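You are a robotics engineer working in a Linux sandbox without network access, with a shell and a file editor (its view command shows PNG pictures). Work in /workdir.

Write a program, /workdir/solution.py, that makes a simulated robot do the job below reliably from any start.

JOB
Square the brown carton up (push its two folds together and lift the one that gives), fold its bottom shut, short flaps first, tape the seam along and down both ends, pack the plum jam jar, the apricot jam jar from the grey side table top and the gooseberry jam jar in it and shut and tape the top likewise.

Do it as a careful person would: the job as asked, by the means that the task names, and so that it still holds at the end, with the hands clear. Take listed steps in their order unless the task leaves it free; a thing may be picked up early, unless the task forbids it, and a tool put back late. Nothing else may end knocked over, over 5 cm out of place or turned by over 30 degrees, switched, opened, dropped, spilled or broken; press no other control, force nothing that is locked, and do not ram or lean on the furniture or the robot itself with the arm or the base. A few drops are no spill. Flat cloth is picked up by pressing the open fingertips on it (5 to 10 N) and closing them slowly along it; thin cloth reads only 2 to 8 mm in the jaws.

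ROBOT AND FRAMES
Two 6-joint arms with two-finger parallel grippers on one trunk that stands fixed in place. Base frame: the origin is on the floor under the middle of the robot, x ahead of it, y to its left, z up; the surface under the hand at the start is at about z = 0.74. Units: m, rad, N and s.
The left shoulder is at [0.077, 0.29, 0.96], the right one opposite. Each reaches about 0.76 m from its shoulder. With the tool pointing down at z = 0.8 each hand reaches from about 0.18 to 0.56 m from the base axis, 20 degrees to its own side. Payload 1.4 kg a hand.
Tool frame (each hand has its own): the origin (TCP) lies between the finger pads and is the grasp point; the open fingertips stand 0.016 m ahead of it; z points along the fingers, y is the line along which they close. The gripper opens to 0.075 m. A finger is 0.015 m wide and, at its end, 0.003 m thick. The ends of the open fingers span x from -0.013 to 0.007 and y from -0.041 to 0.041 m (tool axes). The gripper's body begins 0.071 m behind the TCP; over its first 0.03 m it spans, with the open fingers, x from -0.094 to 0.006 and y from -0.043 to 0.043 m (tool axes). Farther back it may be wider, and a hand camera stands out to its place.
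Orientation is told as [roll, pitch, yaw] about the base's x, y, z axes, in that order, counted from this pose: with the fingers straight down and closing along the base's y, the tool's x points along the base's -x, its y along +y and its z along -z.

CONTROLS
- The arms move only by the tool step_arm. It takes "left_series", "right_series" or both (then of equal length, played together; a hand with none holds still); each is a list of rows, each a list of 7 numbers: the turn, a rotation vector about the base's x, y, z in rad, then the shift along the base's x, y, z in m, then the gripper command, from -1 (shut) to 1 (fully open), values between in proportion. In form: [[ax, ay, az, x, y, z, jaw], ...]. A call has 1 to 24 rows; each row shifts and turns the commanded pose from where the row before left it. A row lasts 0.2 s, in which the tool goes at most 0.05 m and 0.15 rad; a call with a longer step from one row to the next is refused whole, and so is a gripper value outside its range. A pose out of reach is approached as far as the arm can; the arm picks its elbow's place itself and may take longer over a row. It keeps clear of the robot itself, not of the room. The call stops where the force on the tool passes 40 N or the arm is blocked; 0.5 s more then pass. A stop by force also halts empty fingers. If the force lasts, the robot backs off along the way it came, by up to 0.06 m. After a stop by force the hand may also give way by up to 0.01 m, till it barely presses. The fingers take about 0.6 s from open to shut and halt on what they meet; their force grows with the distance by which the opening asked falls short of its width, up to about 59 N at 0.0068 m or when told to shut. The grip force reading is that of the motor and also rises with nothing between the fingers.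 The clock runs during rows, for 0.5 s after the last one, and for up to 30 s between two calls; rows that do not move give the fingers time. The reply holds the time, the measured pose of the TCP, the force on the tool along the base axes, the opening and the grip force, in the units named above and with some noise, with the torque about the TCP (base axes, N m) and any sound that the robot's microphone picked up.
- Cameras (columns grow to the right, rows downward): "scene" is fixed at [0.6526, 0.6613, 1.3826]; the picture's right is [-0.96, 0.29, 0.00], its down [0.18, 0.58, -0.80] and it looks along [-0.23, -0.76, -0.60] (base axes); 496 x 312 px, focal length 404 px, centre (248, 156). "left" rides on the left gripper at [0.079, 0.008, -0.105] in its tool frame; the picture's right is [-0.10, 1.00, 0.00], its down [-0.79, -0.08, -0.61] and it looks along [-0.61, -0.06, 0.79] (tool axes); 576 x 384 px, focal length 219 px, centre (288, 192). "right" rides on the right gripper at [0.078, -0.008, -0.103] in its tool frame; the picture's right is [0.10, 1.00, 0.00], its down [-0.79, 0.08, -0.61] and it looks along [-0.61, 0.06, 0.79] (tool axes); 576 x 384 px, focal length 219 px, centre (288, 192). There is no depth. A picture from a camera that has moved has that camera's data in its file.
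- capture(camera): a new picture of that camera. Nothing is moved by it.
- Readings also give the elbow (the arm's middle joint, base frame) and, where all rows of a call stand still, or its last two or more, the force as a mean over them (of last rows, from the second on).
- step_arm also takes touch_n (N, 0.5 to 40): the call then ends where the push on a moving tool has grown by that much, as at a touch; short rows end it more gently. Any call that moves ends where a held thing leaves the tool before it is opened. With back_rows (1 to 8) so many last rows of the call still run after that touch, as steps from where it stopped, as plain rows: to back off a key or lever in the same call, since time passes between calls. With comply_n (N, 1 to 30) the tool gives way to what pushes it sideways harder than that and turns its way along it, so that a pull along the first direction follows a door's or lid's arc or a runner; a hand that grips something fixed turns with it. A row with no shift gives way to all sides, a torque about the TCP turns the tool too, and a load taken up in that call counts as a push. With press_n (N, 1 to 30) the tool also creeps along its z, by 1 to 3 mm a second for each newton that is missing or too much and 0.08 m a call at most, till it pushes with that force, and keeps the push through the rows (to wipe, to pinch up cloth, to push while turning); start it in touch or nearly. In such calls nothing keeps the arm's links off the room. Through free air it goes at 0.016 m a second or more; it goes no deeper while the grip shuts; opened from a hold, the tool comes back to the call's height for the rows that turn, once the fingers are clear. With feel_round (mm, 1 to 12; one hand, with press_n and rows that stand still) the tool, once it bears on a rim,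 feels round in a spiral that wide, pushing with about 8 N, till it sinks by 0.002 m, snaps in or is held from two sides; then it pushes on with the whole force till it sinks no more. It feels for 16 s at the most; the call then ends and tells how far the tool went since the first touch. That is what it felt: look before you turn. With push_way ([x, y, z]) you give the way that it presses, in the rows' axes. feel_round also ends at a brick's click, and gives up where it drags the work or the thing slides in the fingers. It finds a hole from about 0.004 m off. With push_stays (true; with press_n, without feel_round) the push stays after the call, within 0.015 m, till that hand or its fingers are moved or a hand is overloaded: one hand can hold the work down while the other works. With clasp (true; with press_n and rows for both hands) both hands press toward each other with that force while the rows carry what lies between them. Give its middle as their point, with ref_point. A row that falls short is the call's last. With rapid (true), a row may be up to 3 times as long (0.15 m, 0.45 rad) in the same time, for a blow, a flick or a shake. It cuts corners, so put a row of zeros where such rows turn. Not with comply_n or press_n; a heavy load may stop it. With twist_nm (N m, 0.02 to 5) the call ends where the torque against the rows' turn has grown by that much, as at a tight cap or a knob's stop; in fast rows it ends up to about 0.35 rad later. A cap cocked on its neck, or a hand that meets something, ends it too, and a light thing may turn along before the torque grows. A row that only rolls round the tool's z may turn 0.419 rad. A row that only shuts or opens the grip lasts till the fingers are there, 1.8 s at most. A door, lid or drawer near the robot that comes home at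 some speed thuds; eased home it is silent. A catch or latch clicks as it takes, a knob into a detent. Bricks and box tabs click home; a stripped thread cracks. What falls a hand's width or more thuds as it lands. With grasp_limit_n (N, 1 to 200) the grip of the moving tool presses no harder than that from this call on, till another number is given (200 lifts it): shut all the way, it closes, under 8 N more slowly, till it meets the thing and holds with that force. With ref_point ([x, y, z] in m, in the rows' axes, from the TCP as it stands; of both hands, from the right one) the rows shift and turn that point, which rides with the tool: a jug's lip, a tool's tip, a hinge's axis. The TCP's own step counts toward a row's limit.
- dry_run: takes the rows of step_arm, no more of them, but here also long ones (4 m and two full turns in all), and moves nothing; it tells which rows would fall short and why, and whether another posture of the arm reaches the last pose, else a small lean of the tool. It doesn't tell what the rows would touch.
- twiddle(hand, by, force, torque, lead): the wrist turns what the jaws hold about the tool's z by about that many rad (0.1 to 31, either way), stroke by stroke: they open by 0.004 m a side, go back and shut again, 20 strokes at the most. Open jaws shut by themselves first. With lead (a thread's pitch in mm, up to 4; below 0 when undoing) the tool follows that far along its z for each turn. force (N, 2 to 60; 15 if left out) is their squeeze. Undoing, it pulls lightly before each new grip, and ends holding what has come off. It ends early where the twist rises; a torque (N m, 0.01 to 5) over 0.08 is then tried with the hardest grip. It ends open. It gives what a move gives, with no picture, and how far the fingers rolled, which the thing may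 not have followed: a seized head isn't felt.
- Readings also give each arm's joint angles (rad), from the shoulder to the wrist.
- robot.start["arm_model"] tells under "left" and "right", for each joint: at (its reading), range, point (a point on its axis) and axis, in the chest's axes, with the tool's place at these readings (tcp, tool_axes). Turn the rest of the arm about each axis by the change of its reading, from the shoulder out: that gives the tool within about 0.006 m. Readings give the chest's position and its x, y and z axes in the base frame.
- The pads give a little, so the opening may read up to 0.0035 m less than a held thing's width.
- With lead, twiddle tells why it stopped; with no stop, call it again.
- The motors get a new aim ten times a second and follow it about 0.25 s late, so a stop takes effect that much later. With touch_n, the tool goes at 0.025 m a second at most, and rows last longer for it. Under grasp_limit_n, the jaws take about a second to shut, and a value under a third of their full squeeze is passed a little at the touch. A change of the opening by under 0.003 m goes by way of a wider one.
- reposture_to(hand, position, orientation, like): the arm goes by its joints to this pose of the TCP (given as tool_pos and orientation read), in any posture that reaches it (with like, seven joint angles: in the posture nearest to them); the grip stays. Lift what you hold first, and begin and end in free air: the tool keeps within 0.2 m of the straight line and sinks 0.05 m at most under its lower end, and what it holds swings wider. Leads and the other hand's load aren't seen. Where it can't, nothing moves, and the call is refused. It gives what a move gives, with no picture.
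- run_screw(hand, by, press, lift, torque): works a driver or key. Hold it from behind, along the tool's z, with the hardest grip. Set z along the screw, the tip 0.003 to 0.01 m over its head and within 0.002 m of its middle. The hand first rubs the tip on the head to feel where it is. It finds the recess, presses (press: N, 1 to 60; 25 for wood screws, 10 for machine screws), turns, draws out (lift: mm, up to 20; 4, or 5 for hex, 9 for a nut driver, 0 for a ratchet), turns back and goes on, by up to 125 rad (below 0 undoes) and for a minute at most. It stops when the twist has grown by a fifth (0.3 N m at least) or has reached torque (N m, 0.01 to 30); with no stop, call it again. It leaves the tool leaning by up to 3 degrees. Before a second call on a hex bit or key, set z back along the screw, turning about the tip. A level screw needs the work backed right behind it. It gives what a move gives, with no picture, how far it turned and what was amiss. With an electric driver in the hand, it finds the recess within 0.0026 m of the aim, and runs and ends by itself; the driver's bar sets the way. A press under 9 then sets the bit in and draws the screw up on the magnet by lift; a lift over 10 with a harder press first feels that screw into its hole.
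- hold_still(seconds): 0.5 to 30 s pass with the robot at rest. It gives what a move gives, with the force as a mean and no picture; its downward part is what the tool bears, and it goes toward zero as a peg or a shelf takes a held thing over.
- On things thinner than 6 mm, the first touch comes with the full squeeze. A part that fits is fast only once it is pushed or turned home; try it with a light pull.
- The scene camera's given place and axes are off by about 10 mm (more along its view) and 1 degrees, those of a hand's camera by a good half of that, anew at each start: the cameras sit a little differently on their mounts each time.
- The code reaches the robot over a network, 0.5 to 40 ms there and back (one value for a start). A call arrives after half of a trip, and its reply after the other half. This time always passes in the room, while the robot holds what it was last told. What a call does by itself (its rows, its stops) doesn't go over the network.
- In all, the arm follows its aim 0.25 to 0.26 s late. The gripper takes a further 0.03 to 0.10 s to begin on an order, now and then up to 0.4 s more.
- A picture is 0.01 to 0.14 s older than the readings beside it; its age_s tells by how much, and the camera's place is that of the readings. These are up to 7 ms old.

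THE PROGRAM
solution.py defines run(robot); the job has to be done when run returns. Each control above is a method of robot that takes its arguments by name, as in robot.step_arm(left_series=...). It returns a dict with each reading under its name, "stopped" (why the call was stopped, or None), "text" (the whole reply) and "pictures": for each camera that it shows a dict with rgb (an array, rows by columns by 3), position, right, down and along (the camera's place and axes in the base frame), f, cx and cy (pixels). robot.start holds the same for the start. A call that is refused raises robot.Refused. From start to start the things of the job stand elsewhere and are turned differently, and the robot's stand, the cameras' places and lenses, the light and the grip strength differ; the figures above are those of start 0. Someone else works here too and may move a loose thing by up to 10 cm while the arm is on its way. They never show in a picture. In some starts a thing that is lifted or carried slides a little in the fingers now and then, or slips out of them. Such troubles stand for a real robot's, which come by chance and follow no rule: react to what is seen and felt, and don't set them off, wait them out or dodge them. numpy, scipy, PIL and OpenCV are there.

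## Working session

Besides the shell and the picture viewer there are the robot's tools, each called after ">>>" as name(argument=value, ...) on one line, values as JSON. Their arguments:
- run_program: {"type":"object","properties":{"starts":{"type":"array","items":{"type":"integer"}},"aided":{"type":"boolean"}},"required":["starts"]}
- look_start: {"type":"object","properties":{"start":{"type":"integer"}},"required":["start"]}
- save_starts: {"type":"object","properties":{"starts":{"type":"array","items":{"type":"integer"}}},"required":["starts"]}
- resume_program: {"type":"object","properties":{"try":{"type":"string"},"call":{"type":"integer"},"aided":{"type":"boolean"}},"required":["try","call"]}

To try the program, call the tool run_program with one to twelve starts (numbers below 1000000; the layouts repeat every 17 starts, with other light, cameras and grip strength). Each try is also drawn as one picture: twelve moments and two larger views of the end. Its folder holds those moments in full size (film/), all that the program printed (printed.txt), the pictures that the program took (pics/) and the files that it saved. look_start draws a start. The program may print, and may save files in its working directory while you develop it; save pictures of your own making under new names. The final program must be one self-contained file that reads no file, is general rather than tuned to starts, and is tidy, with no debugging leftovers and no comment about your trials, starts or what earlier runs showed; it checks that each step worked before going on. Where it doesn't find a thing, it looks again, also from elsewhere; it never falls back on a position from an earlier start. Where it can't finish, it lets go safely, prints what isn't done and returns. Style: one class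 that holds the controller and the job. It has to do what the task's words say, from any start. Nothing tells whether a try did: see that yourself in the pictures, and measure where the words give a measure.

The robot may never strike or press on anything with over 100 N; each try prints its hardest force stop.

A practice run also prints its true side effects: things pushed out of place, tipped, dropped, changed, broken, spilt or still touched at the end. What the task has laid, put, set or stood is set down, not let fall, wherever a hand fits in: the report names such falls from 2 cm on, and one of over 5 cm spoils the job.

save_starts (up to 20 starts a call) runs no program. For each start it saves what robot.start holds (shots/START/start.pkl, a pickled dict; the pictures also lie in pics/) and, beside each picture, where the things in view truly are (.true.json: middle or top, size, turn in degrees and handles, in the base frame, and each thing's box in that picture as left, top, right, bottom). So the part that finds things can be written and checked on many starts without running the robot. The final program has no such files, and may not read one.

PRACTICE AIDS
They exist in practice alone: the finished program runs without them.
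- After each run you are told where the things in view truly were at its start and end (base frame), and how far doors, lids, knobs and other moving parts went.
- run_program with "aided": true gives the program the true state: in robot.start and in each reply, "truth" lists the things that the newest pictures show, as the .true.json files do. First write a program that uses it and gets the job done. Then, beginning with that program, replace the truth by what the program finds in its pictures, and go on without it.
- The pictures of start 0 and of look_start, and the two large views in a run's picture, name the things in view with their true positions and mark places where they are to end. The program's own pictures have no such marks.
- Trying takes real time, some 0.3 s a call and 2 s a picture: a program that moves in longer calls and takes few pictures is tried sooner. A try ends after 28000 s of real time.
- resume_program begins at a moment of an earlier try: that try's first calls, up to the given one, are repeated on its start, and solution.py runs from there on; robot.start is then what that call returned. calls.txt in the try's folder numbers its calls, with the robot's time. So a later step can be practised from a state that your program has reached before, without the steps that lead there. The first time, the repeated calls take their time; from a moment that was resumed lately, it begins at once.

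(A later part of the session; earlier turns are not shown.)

```bash
cd /workdir; cat dev.py; cat off.py; cat t8.py
```

```text
import traceback,glob,pickle,os,sys,time,json
open('/workdir/all.py','w').write(''.join(open(_f).read() for _f in sorted(glob.glob('/workdir/src/*.py'))))
exec(compile(open('/workdir/all.py').read(),'/workdir/all.py','exec'))
LOG=open('log.txt','w',buffering=1)
np.set_printoptions(precision=4,suppress=True,linewidth=170)
import builtins
QUIET=[False]
def print(*a,file=None,**k):
    builtins.print(*a,file=file or (LOG if QUIET[0] else sys.stdout),**k)
def say(*a):
    builtins.print(*a); builtins.print(*a,file=LOG)
def f(v,d=0): return '('+','.join('%.*f'%(d,x+0.) for x in np.round(v,d))+')'
class Spy:
    def __init__(s,robot): s._r=robot; s.start=robot.start; s.Refused=robot.Refused; s.n=0; s.T={}; s.seen=[]; s.note(robot.start)
    def note(s,r):
        if r.get('truth'): s.seen=[t['name'].replace('brown carton ','') for t in r['truth']]; s.T.update(zip(s.seen,r['truth']))
    def __getattr__(s,k):
        def call(**kw):
            r=getattr(s._r,k)(**kw); s.n+=1; s.note(r)
            for l in r['text'].split('\n'):
                if 'out of reach' in l or 'sound' in l or 'heard' in l: print('   [%d] %s'%(s.n,l[:200]))
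            if r.get('stopped'): print('   [%d] STOP %s'%(s.n,r['stopped'][:160]))
            return r
        return call
class Dev(CartonPacker):
    def __init__(s,robot,run=None,call=None):
        spy=Spy(robot); t=robot.start['t']
        if t>0:
            for fn in sorted(glob.glob('/workdir/runs/*/ck_*_%.1f.pkl'%t if run is None else '/workdir/runs/%s*/ck_%d_*.pkl'%(run,call)),reverse=True):
                d,n,T,rp=pickle.load(open(fn,'rb'))
                if np.abs(np.array(rp['right_tool_pos']+rp['left_tool_pos'])-(list(robot.start['right_tool_pos'])+list(robot.start['left_tool_pos']))).max()<(0.0015 if run is None else 0.02): break
            else: raise RuntimeError('no checkpoint')
            s.jars={}; s.heard=set(); s.lens={h:dict(name=h,f=219.,centre=vec(288,192)) for h in HANDS}; s.__dict__.update(d); s.robot=spy; spy.n=n; spy.T={**T,**spy.T}; s.reply=robot.start; s.obstacles={}; s.rebuild()
        else: super().__init__(spy)
    def send(s,goals):
        try: super().send(goals)
        except Unfinished:
            for h in goals: print('      gaps',h,{n:int(g*1000) for n,g in s.gaps(h,s.joints(h),other=s.joints(OTHER[h])).items() if g<0.05},f(s.joints(h),2))
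            raise
    def choose(s,what,hand,p,R,cost,width=0.0,enough=0.02,**o):
        sc,i=s.best(hand,p,R,cost,width,enough,**o)
        if i is None:
            q=s.posture(hand,p,np.broadcast_to(R,p.shape+(3,))); m=joint_margin(q); ok=np.nonzero(m.min(1)>0.03)[0]
            print('  no choice',hand,'feasible per column',(m>0.03).sum(0),'all',len(ok),'of',len(m))
            if len(ok):
                ok=ok[::len(ok)//300+1]; g=s.gaps(hand,q[ok],width=width,**o); k=np.minimum.reduce(list(g.values())).min(1).argmax()
                print('   best room',{n:f(x[k]*1000) for n,x in g.items() if x[k].min()<0.005})
            else:
                k=m.min(1).argmax(); print('   best',f(m[k],2),f(q[k,m[k].argmin()],2))
            raise Unfinished(what+' is out of reach')
        return i
    def route(s,hand,goal,width,ignore=()):
        r=super().route(hand,goal,width,ignore)
        if r is None:
            for q in (s.aim[hand],goal): print('   no route',hand,f(true_pose(hand,q,s.errors[hand])[0],3),f(q,2),{n:int(g*1000) for n,g in s.gaps(hand,q,width,ignore).items() if g<0.04})
        return r
    def rebuild(s): s.truth_obstacles()
    def ck(s,name):
        s.stay(1)
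        d={k:v for k,v in s.__dict__.items() if k not in ('robot','reply','obstacles')}
        pickle.dump((d,s.robot.n,s.robot.T,{k:list(s.reply[k]) for k in ('right_tool_pos','left_tool_pos')}),open('ck_%d_%.1f.pkl'%(s.robot.n,s.reply['t']),'wb')); print('CK',name,'call',s.robot.n); s.cks=getattr(s,'cks',[])+['%s:%d'%(name,s.robot.n)]
    def truth_obstacles(s):
        T=s.robot.T
        for n,t in T.items():
            if 'jar' in n and (n in s.robot.seen or n.split()[0] not in s.jars): s.note_jar(n.split()[0],s.cal(t['centre'])-0.031*UP)
        for n,p in s.jars.items(): s.note_jar(n,p)
        if not any(s.held.values()):
            if 'red tape gun' in s.robot.seen or ('red tape gun' in T and getattr(s,'gun',None) is None): s.note_gun(*s.truth_gun())
            elif getattr(s,'gun',None) is not None: s.note_gun(*s.gun)
        if 'carton leaflet' in T:
            t=T['carton leaflet']; M=s.gauge[0]@turn(UP*np.radians(t['yaw'])); p=s.cal(vec(*t['centre'][:2],.74)); s.note_leaflet(p-0.0965*M[:,1],M)
    def look(s,name):
        v=super().look(name); st=[x.name for x in traceback.extract_stack()[-5:-1]]
        pickle.dump(dict(view={k:x for k,x in v.items() if k not in('warm','grey','hue','strength','evidence')},T=s.robot.T,seen=s.robot.seen,gauge=s.gauge,stack=st,
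             state={k:getattr(s,k,None) for k in ('origin','axes','opening','flaps','gun','jars','errors','mount','aim','leaflet','held','jaw')}),open('view_%04d.pkl'%s.robot.n,'wb'))
        return v
    def refind_gun(s):
        s.look_at('right',s.gun[0]+GUN_BALLS[:,:3]@s.gun[1].T); s.note_gun(*s.truth_gun()); s.gunstate()
    def refind_flat(s):
        s.look_at('right',s.flat_outline()); o,a=s.truth_flat(); o,a=s.cal(o),s.gauge[0]@a; print('     flat',f((o-s.origin)*1000),f(rotvec(a@s.axes.T)*57.3,1)); s.origin,s.axes=o,a
    def refind_carton(s,hands=HANDS):
        V=[]
        for h in hands: V.append(s.look_at(h,s.corners()[::5],V))
        s.look('scene')
        s.truth_carton()
    def truth_flat(s):
        t=s.robot.T['inside']; u=heading(np.radians(t['yaw']+180)); v=np.cross(u,UP)
        return vec(*t['top'][:2],.74)+0.042*v,np.column_stack([u,v,UP])
    def loc(s,p): return (p-s.origin)@s.axes
    def show(s,*hands,pt=None):
        o='[%d]'%s.robot.n; pt0=pt
        for h in hands:
            pt=s.working_point(h) if pt0 is None else pt0
            p,R=s.pose(h); a,Ra=s.aimed(h)
            o+=' |%s tip%s e%s r%.0f F%s w%.1f'%(h[0],f(s.loc(p+R@pt)*1000,1),f((p+R@pt-a-Ra@pt)@s.axes*1000,1),np.linalg.norm(rotvec(R@Ra.T))*57.3,f(s.exerted(h,pt)@s.axes,1),s.width(h)*1000)
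        print(o)
    def state(s):
        T=s.robot.T; o=' '.join('%s%s:%d'%(n[0],n.split()[1][0],T[n]['now']) for n in sorted(s.robot.seen) if 'now' in T[n] and abs(T[n]['now'])>1.5 and not n.startswith(('back wall','right wall')))
        t=T.get('brown carton',{}); print('    ',o,'| F',f((s.loc(s.cal(t.get('centre',(0,0,0))))-(0,0,0.002))*1000),t.get('yaw'),t.get('tilt'),'' if 'brown carton' in s.robot.seen else 'old')
    def begin(s):
        s.truth_obstacles(); s.origin,s.axes=s.truth_flat(); t0=time.time(); views=[]
        s.obstacles['air']=lambda P:P[...,2]-0.8
        s.park('left'); s.park('right'); s.look('scene')
        for h in ('right','left'):
            views+=s.survey(h,8); s.park(h)
        del s.obstacles['air']; t1=time.time(); o,a=s.truth_flat()
        n=s.calibrate(views); print('calib',f(n),'time %.0f %.0f'%(t1-t0,time.time()-t1),'shift',f((s.origin-o)*1000,1),f(rotvec(s.axes@a.T)*1000))
        for h in HANDS: print(h,f(s.errors[h]*1000))
        s.gauge=(s.axes@a.T,s.origin-s.axes@a.T@o)
    gauge=(np.eye(3),np.zeros(3))
    def cal(s,p): return s.gauge[0]@np.array(p,float)+s.gauge[1]
    def refind_jar(s,name,hand):
        old=s.jars[name]; s.look(hand); t=s.robot.T[name+' jam jar']; s.note_jar(name,s.cal(t['centre'])-0.031*UP); print('     jar',name,f((s.jars[name]-old)*1000),t.get('tilt'),t['name'] in s.robot.seen); return np.linalg.norm(s.jars[name]-old)
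    def truth_carton(s):
        """Carton pose, opening and flaps from the newest true state."""
        T=s.robot.T; names=[n for n in s.robot.seen if n.endswith(('flap','wall')) or n=='brown carton']
        key=lambda n:'front' if n=='brown carton' else n.split()[0] if n.endswith('wall') else tuple(n.split()[:2])
        for n in names:
            if n.endswith('flap'): s.flaps[key(n)]=np.radians(T[n]['now'])
            if n.endswith('wall'): s.opening=np.radians(180-T[n]['now'] if 'back' in n else T[n]['now'])
        P=carton_panels(s.opening,s.flaps); a=[];b=[]
        for n in names:
            o,A,lo,hi=P[key(n)]; a.append(o+A@(lo+hi)/2); b.append(s.cal(T[n]['centre']))
        a,b=np.array(a),np.array(b); U,S,V=np.linalg.svd((b-b.mean(0)).T@(a-a.mean(0))); M=U@np.diag([1,1,-np.linalg.det(U@V)])@V
        o=b.mean(0)-M@a.mean(0); print('     truth',len(a),'res %.1f'%(np.abs(a@M.T+o-b).max()*1000),'moved',f((o-s.origin)*1000),f(rotvec(M@s.axes.T)*57.3,1),'open %.1f'%np.degrees(s.opening),' '.join('%s%s:%d'%(k[0][0],k[1][0],np.degrees(x)) for k,x in s.flaps.items() if abs(x)>0.03))
        s.origin,s.axes=o,M
    def spy(s,cam='scene'):
        keep=s.origin,s.axes,s.opening,dict(s.flaps); s.look(cam); s.truth_carton(); print('        middle',f(s.middle()*1000),'y',f(s.axes[:,1],2)); s.origin,s.axes,s.opening,s.flaps=keep
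    def truth_gun(s):
        t=s.robot.T['red tape gun']; g=getattr(s,'gauge',(np.eye(3),0)); return g[0]@vec(*t['centre'])+g[1],g[0]@turn(UP*np.radians(t['yaw']))
    def gunstate(s):
        t=s.robot.T['red tape gun']; print('     gun',f(np.array(t['centre'])*1000),t['yaw'],t['tilt'],t.get('handles'),'' if 'red tape gun' in s.robot.seen else 'old')
    def give(s,h):
        return (solve_arm(h,*s.sent[h])-s.joints(h))
    def peek(s,h,target,want,dist=(0.16,0.26)):
        P,R,q=s.viewpoints(h,target,dist,count=30000,steep=-0.1)
        d=unit(P+R@s.mount[h][0]-target); i=(d@unit(want)).argmax(); print('peek from',f(d[i],2))
        s.travel(h,P[i],R[i]); return s.look(h)
class Taper:
    def __init__(t,s,*a): t.s=s; t.top,t.way=a or s.seam(); t.B=np.column_stack([t.way,np.cross(UP,t.way),UP]); t.a=1.68
    def rep(t,tag):
        s=t.s; p,R=s.pose('right'); q=p+R@s.held['right']['point']-t.top; F=s.exerted('right'); pl,Rl=s.pose('left'); X=R@s.held['right']['axes'][:,0]@t.B
        print('[%d]'%s.robot.n,tag,'roller',f(q@t.B*1000,1),'a %.0f'%np.degrees(np.arctan2(-X[2],-X[0])),'F',f(F@t.B,1),'left',f((pl+Rl@TIP-t.top)@t.B*1000),f(s.exerted('left')@t.B,1))
    def to(t,x,z,F=None,step=0.005,a=None,rest=0):
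        s=t.s; t.a=t.a if a is None else np.radians(a)
        s.go(right=[s.gun_pose(t.top+x*t.way+z*UP,t.way,t.a)],step=step,swing=0.05,pushes=None if F is None else {'right':F[0]*t.way+F[1]*UP},rest=rest); t.rep('%d %d'%(x*1000,z*1000))
from dev import *
class Mock:
    """Ideal kinematic robot."""
    class Refused(Exception): pass
    def __init__(s,start):
        s.start=start; s.r={k:v for k,v in start.items() if k not in ('truth',)}; s.r.update(text='',stopped=None); s.log=[]
        s.P={h:(np.array(start[h+'_tool_pos'],float),Rotation.from_euler('xyz',start[h+'_orientation']).as_matrix()@np.diag([-1.,1,-1])) for h in HANDS}
    def step_arm(s,**k):
        s.r=dict(s.r)
        for h in HANDS:
            rows=k.get(h+'_series',[])
            for row in rows:
                p,R=s.P[h]; s.P[h]=(p+row[3:6],turn(np.array(row[:3]))@R); s.r[h+'_width']=(row[6]+1)*0.0375
            if rows: n=len(rows)
            s.r[h+'_tool_pos']=s.P[h][0]; s.r[h+'_orientation']=Rotation.from_matrix(s.P[h][1]@np.diag([-1.,1,-1])).as_euler('xyz')
        s.r['t']+=0.2*n+0.5
        return s.r
    def hold_still(s,seconds): s.r['t']+=seconds; return s.r
def load(run,call):
    fn=glob.glob('/workdir/runs/%s*/ck_%d_*.pkl'%(run,call))[0]
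    d,n,T,rp=pickle.load(open(fn,'rb'))
    s=Dev.__new__(Dev); s.jars={}; s.heard=set(); s.lens={h:dict(name=h,f=219.,centre=vec(288,192)) for h in HANDS}; s.__dict__.update(d); st={'t':float(fn.split('_')[-1][:-4]),'text':''}
    for h in HANDS:
        p,R=s.sent[h]; st[h+'_tool_pos']=p; st[h+'_orientation']=Rotation.from_matrix(R@np.diag([-1.,1,-1])).as_euler('xyz'); st[h+'_width']=(s.jaw[h]+1)*0.0375
    s.robot=Spy(Mock(st)); s.robot.T=T; s.robot.n=n; s.reply=st; s.obstacles={}; s.rebuild()
    stub(s)
    return s
def stub(s):
    s.command=lambda h,q,push:chain(h,q)[:2]; s.refind_gun=s.refind_flat=s.refind_carton=lambda *a:None; s.refind_jar=lambda *a:0; s.width=lambda h:0.05 if s.jaw[h]==-1 and sys._getframe(1).f_code.co_name=='take_jar' else s.reply[h+'_width']; s.spy=lambda *a:None; s.look=lambda *a:None; s.truth_carton=lambda:None; s.state=lambda:None; s.show=lambda *a,**k:None; s.ck=lambda n:None; s.settle=lambda *a,**k:None; s.gunstate=lambda:None; s.peek=lambda *a:None; Taper.rep=lambda *a:None
def truth(n):
    T={}
    for c in ('left','right','scene'):
        for t in json.load(open(f'/workdir/shots/{n}/pics/000_{c}.true.json'))['things']: T[t['name'].replace('brown carton ','')]=t
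    if n==2: T['carton leaflet']={'centre':[0.683,0.099,0.873],'yaw':-85}
    return T
def layout(n):
    st=pickle.load(open(f'/workdir/shots/{n}/start.pkl','rb')); st.pop('truth',None)
    s=Dev(Mock(st)); s.robot.T=truth(n); s.robot.seen=list(s.robot.T); s.truth_obstacles(); s.robot.seen=[]; s.origin,s.axes=s.truth_flat(); stub(s); return s
def teleport(s):
    def travel(hand,p,R,jaw=None,ignore=()):
        q=s.posture(hand,p,R)
        if joint_margin(q)<0: raise Unfinished('travel goal out of reach '+sys._getframe(1).f_code.co_name)
        s.play({hand:[q]},None if jaw is None else {hand:jaw})
    s.travel=travel
    def send(goals):
        r=dict(s.reply)
        for h in HANDS:
            s.sent[h]=p,R=goals[h][-1]; r[h+'_tool_pos']=p; r[h+'_orientation']=Rotation.from_matrix(R@np.diag([-1.,1,-1])).as_euler('xyz'); r[h+'_width']=(s.jaw[h]+1)*0.0375
        s.reply=r
    s.send=send; s.command=lambda h,q,push:chain(h,q)[:2]; s.robot.hold_still=lambda **k:None
def stand(s,spot,yaw,end='bottom'):
    y=UP*(1 if end=='top' else -1); x=heading(yaw); s.axes=np.column_stack([x,y,-np.cross(x,y)]); s.opening=np.radians(88); s.origin=np.zeros(3); s.origin=vec(*spot[:2],TABLE+DEEP/2+(0.002 if end=='top' else FLAP))-s.middle()
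    s.flaps={(w,'bottom'):np.pi/2 for w in WALLS} if end=='top' else {}
def hold_gun(s,sense=1):
    grip,A=GUN_GRIP,GUN_IN_TOOL; s.obstacles.pop('gun',None)
    s.held['right']={'weight':4.0,'middle':A@(vec(0.03,-0.005,0)-grip),'point':A@(ROLLER-grip),'balls':np.column_stack([(GUN_BALLS[:,:3]-grip)@A.T,GUN_BALLS[:,3]]),'grip':grip,'axes':A}
import os; os.environ['OMP_NUM_THREADS']=os.environ['OPENBLAS_NUM_THREADS']='1'
from off import *
import io,contextlib,traceback
from multiprocessing import Pool
def w(n):
    s=layout(n); b=io.StringIO(); t=time.time(); s.ck=lambda k:print('CK',k)
    with contextlib.redirect_stdout(b):
        try: s.park('left'); s.park('right'); s.work(); r='done'
        except Exception as e: r='FAIL '+repr(e)+' '+' '.join(x.name for x in traceback.extract_tb(sys.exc_info()[2])[1:])
    open('/tmp/mock%d.txt'%n,'w').write(b.getvalue()); L=b.getvalue().split('\n')
    return '== %d %s cpu %.0f robot %.0f\n'%(n,r,time.time()-t,s.reply['t'])+('\n'.join('   '+l[:220] for l in L if l.startswith(('move','drag','carry','tip left','  no','   no','   best'))) if V else '')
V='-v' in sys.argv
if __name__=='__main__':
  with Pool(2) as P:
    for r in P.imap(w,[int(a) for a in sys.argv[1:] if a!='-v'] or range(17)): print(r.rstrip(),flush=True)
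```

```bash
cd /workdir; cat src/k_job.py src/ca_sight.py
```

```text
    # ------------------------------------------------------------ the job

    def nearer(self, point):
        return min(HANDS, key=lambda hand: np.linalg.norm(self.aimed(hand)[0] - point))

    def recover(self, hands=HANDS):
        """Get clear after a step that failed, and set down what is held."""
        for hand in hands:
            if self.held[hand] and self.held[hand]['name'] == 'carton':
                self.let_go(hand)
            self.withdraw(hand)
        for hand in hands:
            if self.held[hand]:
                self.put_back(hand)

    def persist(self, step, look, tries=3, hands=HANDS):
        """Do a step. If it fails, get clear, look at how things are now and do it again."""
        for attempt in range(tries):
            try:
                if attempt:
                    self.recover(hands)
                    look()
                return step()
            except Unfinished as trouble:
                if attempt == tries - 1:
                    raise
                print(f'Trying again: {trouble}.'); self.trouble(trouble)

    def stand_at_station(self, end):
        """Stand the carton with one end up where both hands can work on it."""
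        for _ in range(5):
            upright = self.axes[2, 1] * (1 if end == 'top' else -1)
            askew = (bearing(self.axes[:, 0]) - self.station[1] + np.pi / 2) % np.pi - np.pi / 2
            if upright > 0.9 and np.linalg.norm((self.middle() - self.station[0])[:2]) < 0.012 and abs(askew) < 0.06:
                return
            if upright < -0.9 and end == 'top':
                self.turn_over()
            elif upright < -0.9:
                self.axes = self.axes * (-1, -1, 1)
            else:
                self.carry_carton(end, *self.station)
            self.refind_carton()
        raise Unfinished(f'the carton could not be stood {end} up')

    def shut_and_tape(self, packed):
        """Fold the upper flaps, short ones first, and tape the seam. Over the jars only one short flap can be folded deep."""
        short, long = self.upper_flaps()
        upright = max(self.flaps.get(name, 0) for name in long.values()) < 0.45
        if upright:
            self.fold_short()
            self.refind_carton(); self.ck('short')
            for hand in ('right',) if packed else ('right', 'left'):
                self.park('left')
                self.overfold(short[hand])
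                self.refind_carton()
        self.persist(self.ready_gun, self.refind_gun); self.ck('overfolded')
        self.fold_long(short['left'] if packed and upright else None)
        self.refind_carton(('right', 'right')); self.ck('long')
        self.persist(self.take_gun, self.ready_gun, hands=('right',))
        self.tape_seam()
        self.put_back('right')
        self.check_tape(); self.ck('taped')

    def pack(self, name, slot):
        def look():
            self.refind_jar(name, self.nearer(self.jars[name]))
            self.refind_carton()

        self.persist(lambda: self.pack_jar(name, slot), look, 6)

    def work(self, stage=0):
        if stage < 0:
            self.persist(self.find_things, lambda: None); self.ck('calibrated')
        if stage < 1:
            self.note_strip()
            self.plan_station()
            self.persist(self.ready_gun, self.refind_gun); self.ck('gun')
        if stage < 2:
            self.persist(self.square_up, self.refind_carton, 6); self.ck('squared')
        if stage < 3:
            self.persist(lambda: self.stand_at_station('bottom'), self.refind_carton, 4); self.ck('standing')
        if stage < 4:
            self.persist(lambda: self.shut_and_tape(False), self.refind_carton, 4)
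        if stage < 5:
            self.persist(lambda: self.stand_at_station('top'), self.refind_carton, 4); self.ck('flipped')
        if stage < 6:
            for name, slot in zip(JARS, SLOTS):
                self.pack(name, slot)
            self.refind_carton(); self.ck('packed')
        self.persist(lambda: self.shut_and_tape(True), self.refind_carton, 4)
        for hand in HANDS:
            self.park(hand)

    # ------------------------------------------------------------ finding things

    def spot_flat(self, views):
        """Search the table for the flat carton, a tan sheet with something else all round. Tells whether it showed."""
        x, y, angle = grid(np.arange(0.1, 0.75, 0.02), np.arange(-0.55, 0.55, 0.02), np.arange(0, 2.8, 0.14))
        middles, axes = np.column_stack([x, y, TABLE + 0 * x]), turn(angle[:, None] * UP) * (1, -1, 1)
        sheet = np.transpose(grid(np.linspace(-0.155, 0.155, 6), np.linspace(-0.103, 0.103, 4), [0.01]))
        beside = np.vstack([np.transpose(grid(np.linspace(-0.15, 0.15, 4), (-0.135, 0.135), [0.0])),
                            np.transpose(grid((-0.187, 0.187), np.linspace(-0.1, 0.1, 3), [0.0]))])
        inner, outer = (sum(votes(v, 'card', middles[:, None] + marks @ np.swapaxes(axes, 1, 2)) for v in views) for marks in (sheet, beside))
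        i = np.argmax(inner - 0.7 * outer)
        self.origin, self.axes, self.opening = middles[i] + 0.07 * axes[i, :, 0], axes[i], FLAT; print('spot flat %.2f %.2f'%(inner[i],outer[i]))
        return inner[i] > 0.4 and outer[i] < 0 and self.fit_carton(views) > 0.85

    def spot_leaflet(self, views):
        """Search behind the flat carton for the leaflet, by its drawings. Tells whether it showed."""
        def match(feet, angles):
            axes = np.swapaxes(turn(angles[..., None] * UP), -1, -2)
            return sum(votes(v, 'card', feet[..., None, :] + DRAWINGS @ axes)
                       - 0.7 * votes(v, 'card', feet[..., None, :] + PAPER @ axes) for v in views)

        along, behind, angle = grid(np.arange(-0.35, 0.25, 0.015), np.arange(0.08, 0.36, 0.015), np.arange(-0.6, 0.61, 0.08))
        feet, angle = self.origin + np.column_stack([along, behind, 0 * along]) @ self.axes.T, angle + bearing(-self.axes[:, 0])
        i = match(feet, angle).argmax()
        score, x = climb(lambda x: match(feet[i] + np.r_[x[:2], 0], angle[i] + x[2]), vec(0.01, 0.01, 0.05), self.random, 0.1)
        self.note_leaflet(feet[i] + np.r_[x[:2], 0], turn((angle[i] + x[2]) * UP)); print('spot leaflet %.2f'%score)
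        return score > 0.7

    def spot_gun(self, views):
        """Search the table for the tape gun, by its red hub and handle. Tells whether it showed."""
        x, y = grid(np.arange(-0.1, 0.8, 0.008), np.arange(-0.8, 0.8, 0.008))
        hubs = np.column_stack([x, y, GUN_LEVEL + 0.025 + 0 * x])
        hubs = hubs[np.abs(((hubs - self.leaflet[0]) @ self.leaflet[1])[:, 1] + 0.12) < 0.27]
        red = sum(votes(v, 'red', hubs[:, None] + disc(0, 0.024, 8)) for v in views)
        orange = sum(votes(v, 'apricot', hubs[:, None] + disc(0, 0.046, 8)) for v in views)
        hub = hubs[np.minimum(red, 2 * orange).argmax()]
        axes = turn(np.arange(0, 2 * np.pi, 0.08)[:, None] * UP)
        middles = hub - axes @ ROLL - 0.025 * UP
        handles = middles[:, None] + np.linspace((-0.14, -0.018, 0.012), (-0.035, -0.018, 0.012), 8) @ np.swapaxes(axes, 1, 2)
        i = sum(np.maximum(votes(v, 'red', handles), 0) for v in views).argmax()

        def placed(x):
            A = turn(x[2] * UP) @ axes[i]
            return hub + np.r_[x[:2], -0.025] - A @ ROLL, A

        def parts(x):
            middle, A = placed(x)
            return [middle + part @ A.T for part in RED_PARTS]

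        x = climb(lambda x: covered(views, 'red', parts(x)), vec(0.006, 0.006, 0.06), self.random)[1]
        sure = [agreement(views, 'red', [part]) for part in parts(x)]; self.sure=sure
        if sure[0] > 0.75:
            self.note_gun(*placed(x))
        return min(sure) > 0.75

    def spot_jar(self, name, views):
        """Search the table for a standing jar: a yellow lid over jam of its colour. Tells whether it showed."""
        x, y = grid(*[np.arange(-0.8, 0.8, 0.007)] * 2)
        feet = self.leaflet[0] + np.column_stack([x, y, 0 * x])[np.abs(y + 0.12) < 0.27] @ self.leaflet[1].T
        for other in set(self.jars) - {name}:
            feet = feet[np.linalg.norm(feet - self.jars[other], axis=1) > 0.035]
        lid = sum(votes(v, 'lid', feet[:, None] + disc((JAR_HEIGHT - 0.002) * UP, 0.017, 8)) for v in views)
        feet, lid = feet[lid > 0.4], lid[lid > 0.4]
        jam = np.array([agreement(views, name, [np.vstack([disc(foot + z * UP, JAR_RADIUS, 8) for z in (0, 0.05)])]) for foot in feet])
        jam = np.minimum(jam, 0.3) + 0.12 * (np.linalg.norm(feet - self.jars.get(name, 0), axis=1) < 0.025)
        if max(jam, default=0) < 0.1:
            return False
        foot = feet[np.argmax(lid * jam)]; self.sure=(lid[np.argmax(lid*jam)],max(jam))
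        shape = np.vstack([disc(z * UP, LID_RADIUS, 24) for z in (JAR_HEIGHT - 0.012, JAR_HEIGHT)])
        by = climb(lambda by: covered(views, 'lid', [foot + by + shape]) - 2e6 * by[2] ** 2, vec(0.006, 0.006, 0.003), self.random)[1]
        if agreement(views, 'lid', [foot + by + shape]) < 0.8:
            return False
        self.note_jar(name, foot + by)
        return True

    def fit_carton(self, views):
        """Fit the carton's place, its squareness and, if it stands, its upper flaps to views. Returns how well they agree."""
        middle, axes, opening, flaps = self.middle(), self.axes, self.opening, dict(self.flaps)
        free = [(wall, 'top' if axes[2, 1] > 0 else 'bottom') for wall in WALLS] if abs(axes[2, 1]) > 0.7 else []

        def pieces(x):
            self.opening = opening + x[3] if min(opening, opening + x[3]) > 0.12 else FLAT
            self.flaps.update({name: min(flaps.get(name, 0.0) + change, np.pi / 2) for name, change in zip(free, x[4:])})
            self.axes, self.origin = turn(x[2] * UP) @ axes, np.zeros(3)
            corners = self.corners()
            self.origin = np.r_[(middle - self.middle())[:2] + x[:2], TABLE - corners[:, 2].min()]
            return (self.origin + corners).reshape(-1, 8, 3)

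        def score(x):
            return covered(views, 'card', pieces(x)) - 250 * np.abs(x[4:]).sum() - (6000 if self.square else 0) * x[3] ** 2

        x, steps = np.zeros(4 + len(free)), vec(0.012, 0.012, 0.08, 0.08, *[0.2] * len(free))
        x[:4] = climb(lambda pose: score(np.r_[pose, x[4:]]), steps[:4], self.random, 0.15)[1]
        for k, name in enumerate(free, 4):
            x = max([x] + [np.r_[x[:k], a - flaps.get(name, 0.0), x[k + 1:]] for a in np.arange(-0.35, 1.6, 0.12)], key=score)
        x = x + climb(lambda more: score(x + more), 0.4 * steps, self.random, 0.06)[1]
        return agreement(views, 'card', pieces(x))

    def spot_carton(self, views):
        """Find the carton near where it should be, else lying in any way within a hand's length. Tells whether it showed."""
        origin, axes, opening, flaps, middle = self.origin, self.axes, self.opening, dict(self.flaps), self.middle()
        sure = self.fit_carton(views); print('     fit %.3f'%sure)
        if sure > 0.92:
            return True
        ways = [(s * axis, opening) for axis in axes.T for s in (1, -1)] if self.square else [(UP, a) for a in (FLAT, 0.4, 0.9, 1.5)]
        x, y, angle = grid(*[np.arange(-0.12, 0.121, 0.03)] * 2, np.arange(-1.5, 1.6, 0.3) if self.square else (-0.5, -0.25, 0, 0.25, 0.5))
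        shifts, turns, fits = np.column_stack([x, y, 0 * x]) + middle, turn(angle[:, None] * UP), []
        for up, self.opening in ways:
            self.flaps, self.origin = dict(flaps), np.zeros(3)
            self.axes = turn(np.arccos(np.clip(up[2], -1, 1)) * unit(np.cross(up + 1e-6 * axes[:, 0], UP))) @ axes
            corners = self.corners() - self.middle()
            shifts[:, 2] = TABLE - corners[:, 2].min()
            hull = corners[ConvexHull(corners).vertices]
            i = np.argmax([covered(views, 'card', [shift + hull @ M.T]) for shift, M in zip(shifts, turns)])
            self.origin, self.axes = shifts[i] - turns[i] @ self.middle(), turns[i] @ self.axes
            sure = self.fit_carton(views)
            fits.append((covered(views, 'card', self.corners().reshape(-1, 8, 3)) * (sure > 0.92), self.origin, self.axes, self.opening, self.flaps)); print('     class',f(up),'%.2f %.3f %d'%(self.opening,sure,fits[-1][0]))
        score, *state = max(fits, key=lambda fit: fit[0])
        self.origin, self.axes, self.opening, self.flaps = state if score > 0 else (origin, axes, opening, flaps)
        return score > 0

    def seek(self, what, spot, marks, hands):
        """Look for a thing where it should be; failing that, from other places and with the scene camera."""
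        views = []
        for hand in hands * (6 // len(hands)):
            if len(views) == 4:
                spot([self.look('scene')])
            wider = 0.06 * disc(0, 1, 4)[:, None] * (len(views) >= 2)
            views.append(self.look_at(hand, np.vstack(marks() + wider), views[-3:]))
            if len(views) >= len(hands) and spot(views[-2:]):
                return
        raise Unfinished(f'{what} is not to be seen')

    def refind_carton(self, hands=HANDS):
        self.seek('the carton', self.spot_carton, lambda: self.corners()[::5], hands)

    def refind_gun(self):
        self.seek('the tape gun', self.spot_gun, lambda: self.gun[0] + GUN_BALLS[:, :3] @ self.gun[1].T, ('right',))

    def refind_jar(self, name, hand):
        """Look for a jar, first from where the hand is. Returns how far it is from where it was."""
        was = self.jars.get(name, self.leaflet[0] + self.leaflet[1] @ vec(-0.35, -0.18, 0))
        if not self.spot_jar(name, [self.look(hand)]):
            self.seek(f'the {name} jar', lambda views: self.spot_jar(name, views),
                      lambda: disc(self.jars.get(name, was) + 0.03 * UP, 0.08, 6), (hand, OTHER[hand]))
        return np.linalg.norm((self.jars[name] - was)[:2])

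    def confirm(self, what, hand, colour, pieces, strays):
        """Make sure, just before the touch, that a thing has not been moved."""
        view = self.look(hand)
        values = evidence(view, colour)[outline(view, pieces) > 0]; print('     confirm',what,hand,len(values),'%.2f'%(np.sum(values<-0.5)/(np.sum(np.abs(values)>0.5)+200)))
        if np.sum(values < -0.5) > strays * (np.sum(np.abs(values) > 0.5) + 200):
            raise Slipped(f'{what} is not where it was')

    def confirm_carton(self, hand):
        self.confirm('the carton', hand, 'card', self.corners().reshape(-1, 8, 3), 0.2)

    def confirm_gun(self, hand):
        self.confirm('the tape gun', hand, 'red', [self.gun[0] + part @ self.gun[1].T for part in RED_PARTS], 0.4)

    def find_things(self):
        """Find the carton and the leaflet roughly, calibrate the arms on the carton, then find all things well."""
        self.origin, self.obstacles = None, {'unseen': lambda P: P[..., 2] - TABLE - 0.18}
        views = [coloured(self.raw_view(self.robot.start, 'scene'))] if self.reply is self.robot.start else [self.look('scene')]
        for hand, side in product(HANDS * 2, (-0.2, 0.2)):
            if any(self.spot_flat([v]) for v in views[::-1]) and any(self.spot_leaflet([v]) for v in views[::-1]):
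                break
            self.origin = None
            self.park(OTHER[hand])
            views += [self.look_at(hand, disc(vec(0.45, side, TABLE), 0.2, 8), views), self.look('scene')]
        else:
            self.origin = None
            raise Unfinished('the carton and its leaflet are not to be seen')
        self.obstacles['unseen'] = lambda P: np.minimum(P[..., 2] - TABLE - 0.065, self.obstacles['leaflet'](P) - 0.02)
        self.park('left')
        close = []
        for hand in ('right', 'left'):
            close += self.survey(hand, 8)
            self.park(hand)
        agreeing = np.reshape(self.calibrate(close), (2, -1)); print('calib',f(agreeing[0]),f(agreeing[1]))
        if np.sort(agreeing)[:, 2].min() < 40:
            raise Unfinished('the views of the flat carton do not agree')
        self.spot_leaflet(close)
        views = [views[0], self.look('scene')]
        if not any(self.spot_gun(some) for some in (close, views)) and self.gun is None:
            self.note_gun(self.leaflet[0] + self.leaflet[1] @ vec(0.33, -0.15, GUN_LEVEL - TABLE), self.leaflet[1])
        for name in JARS:
            if not any(self.spot_jar(name, some) for some in (close, views)):
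                self.refind_jar(name, 'left')
        self.refind_gun()
        del self.obstacles['unseen']
```

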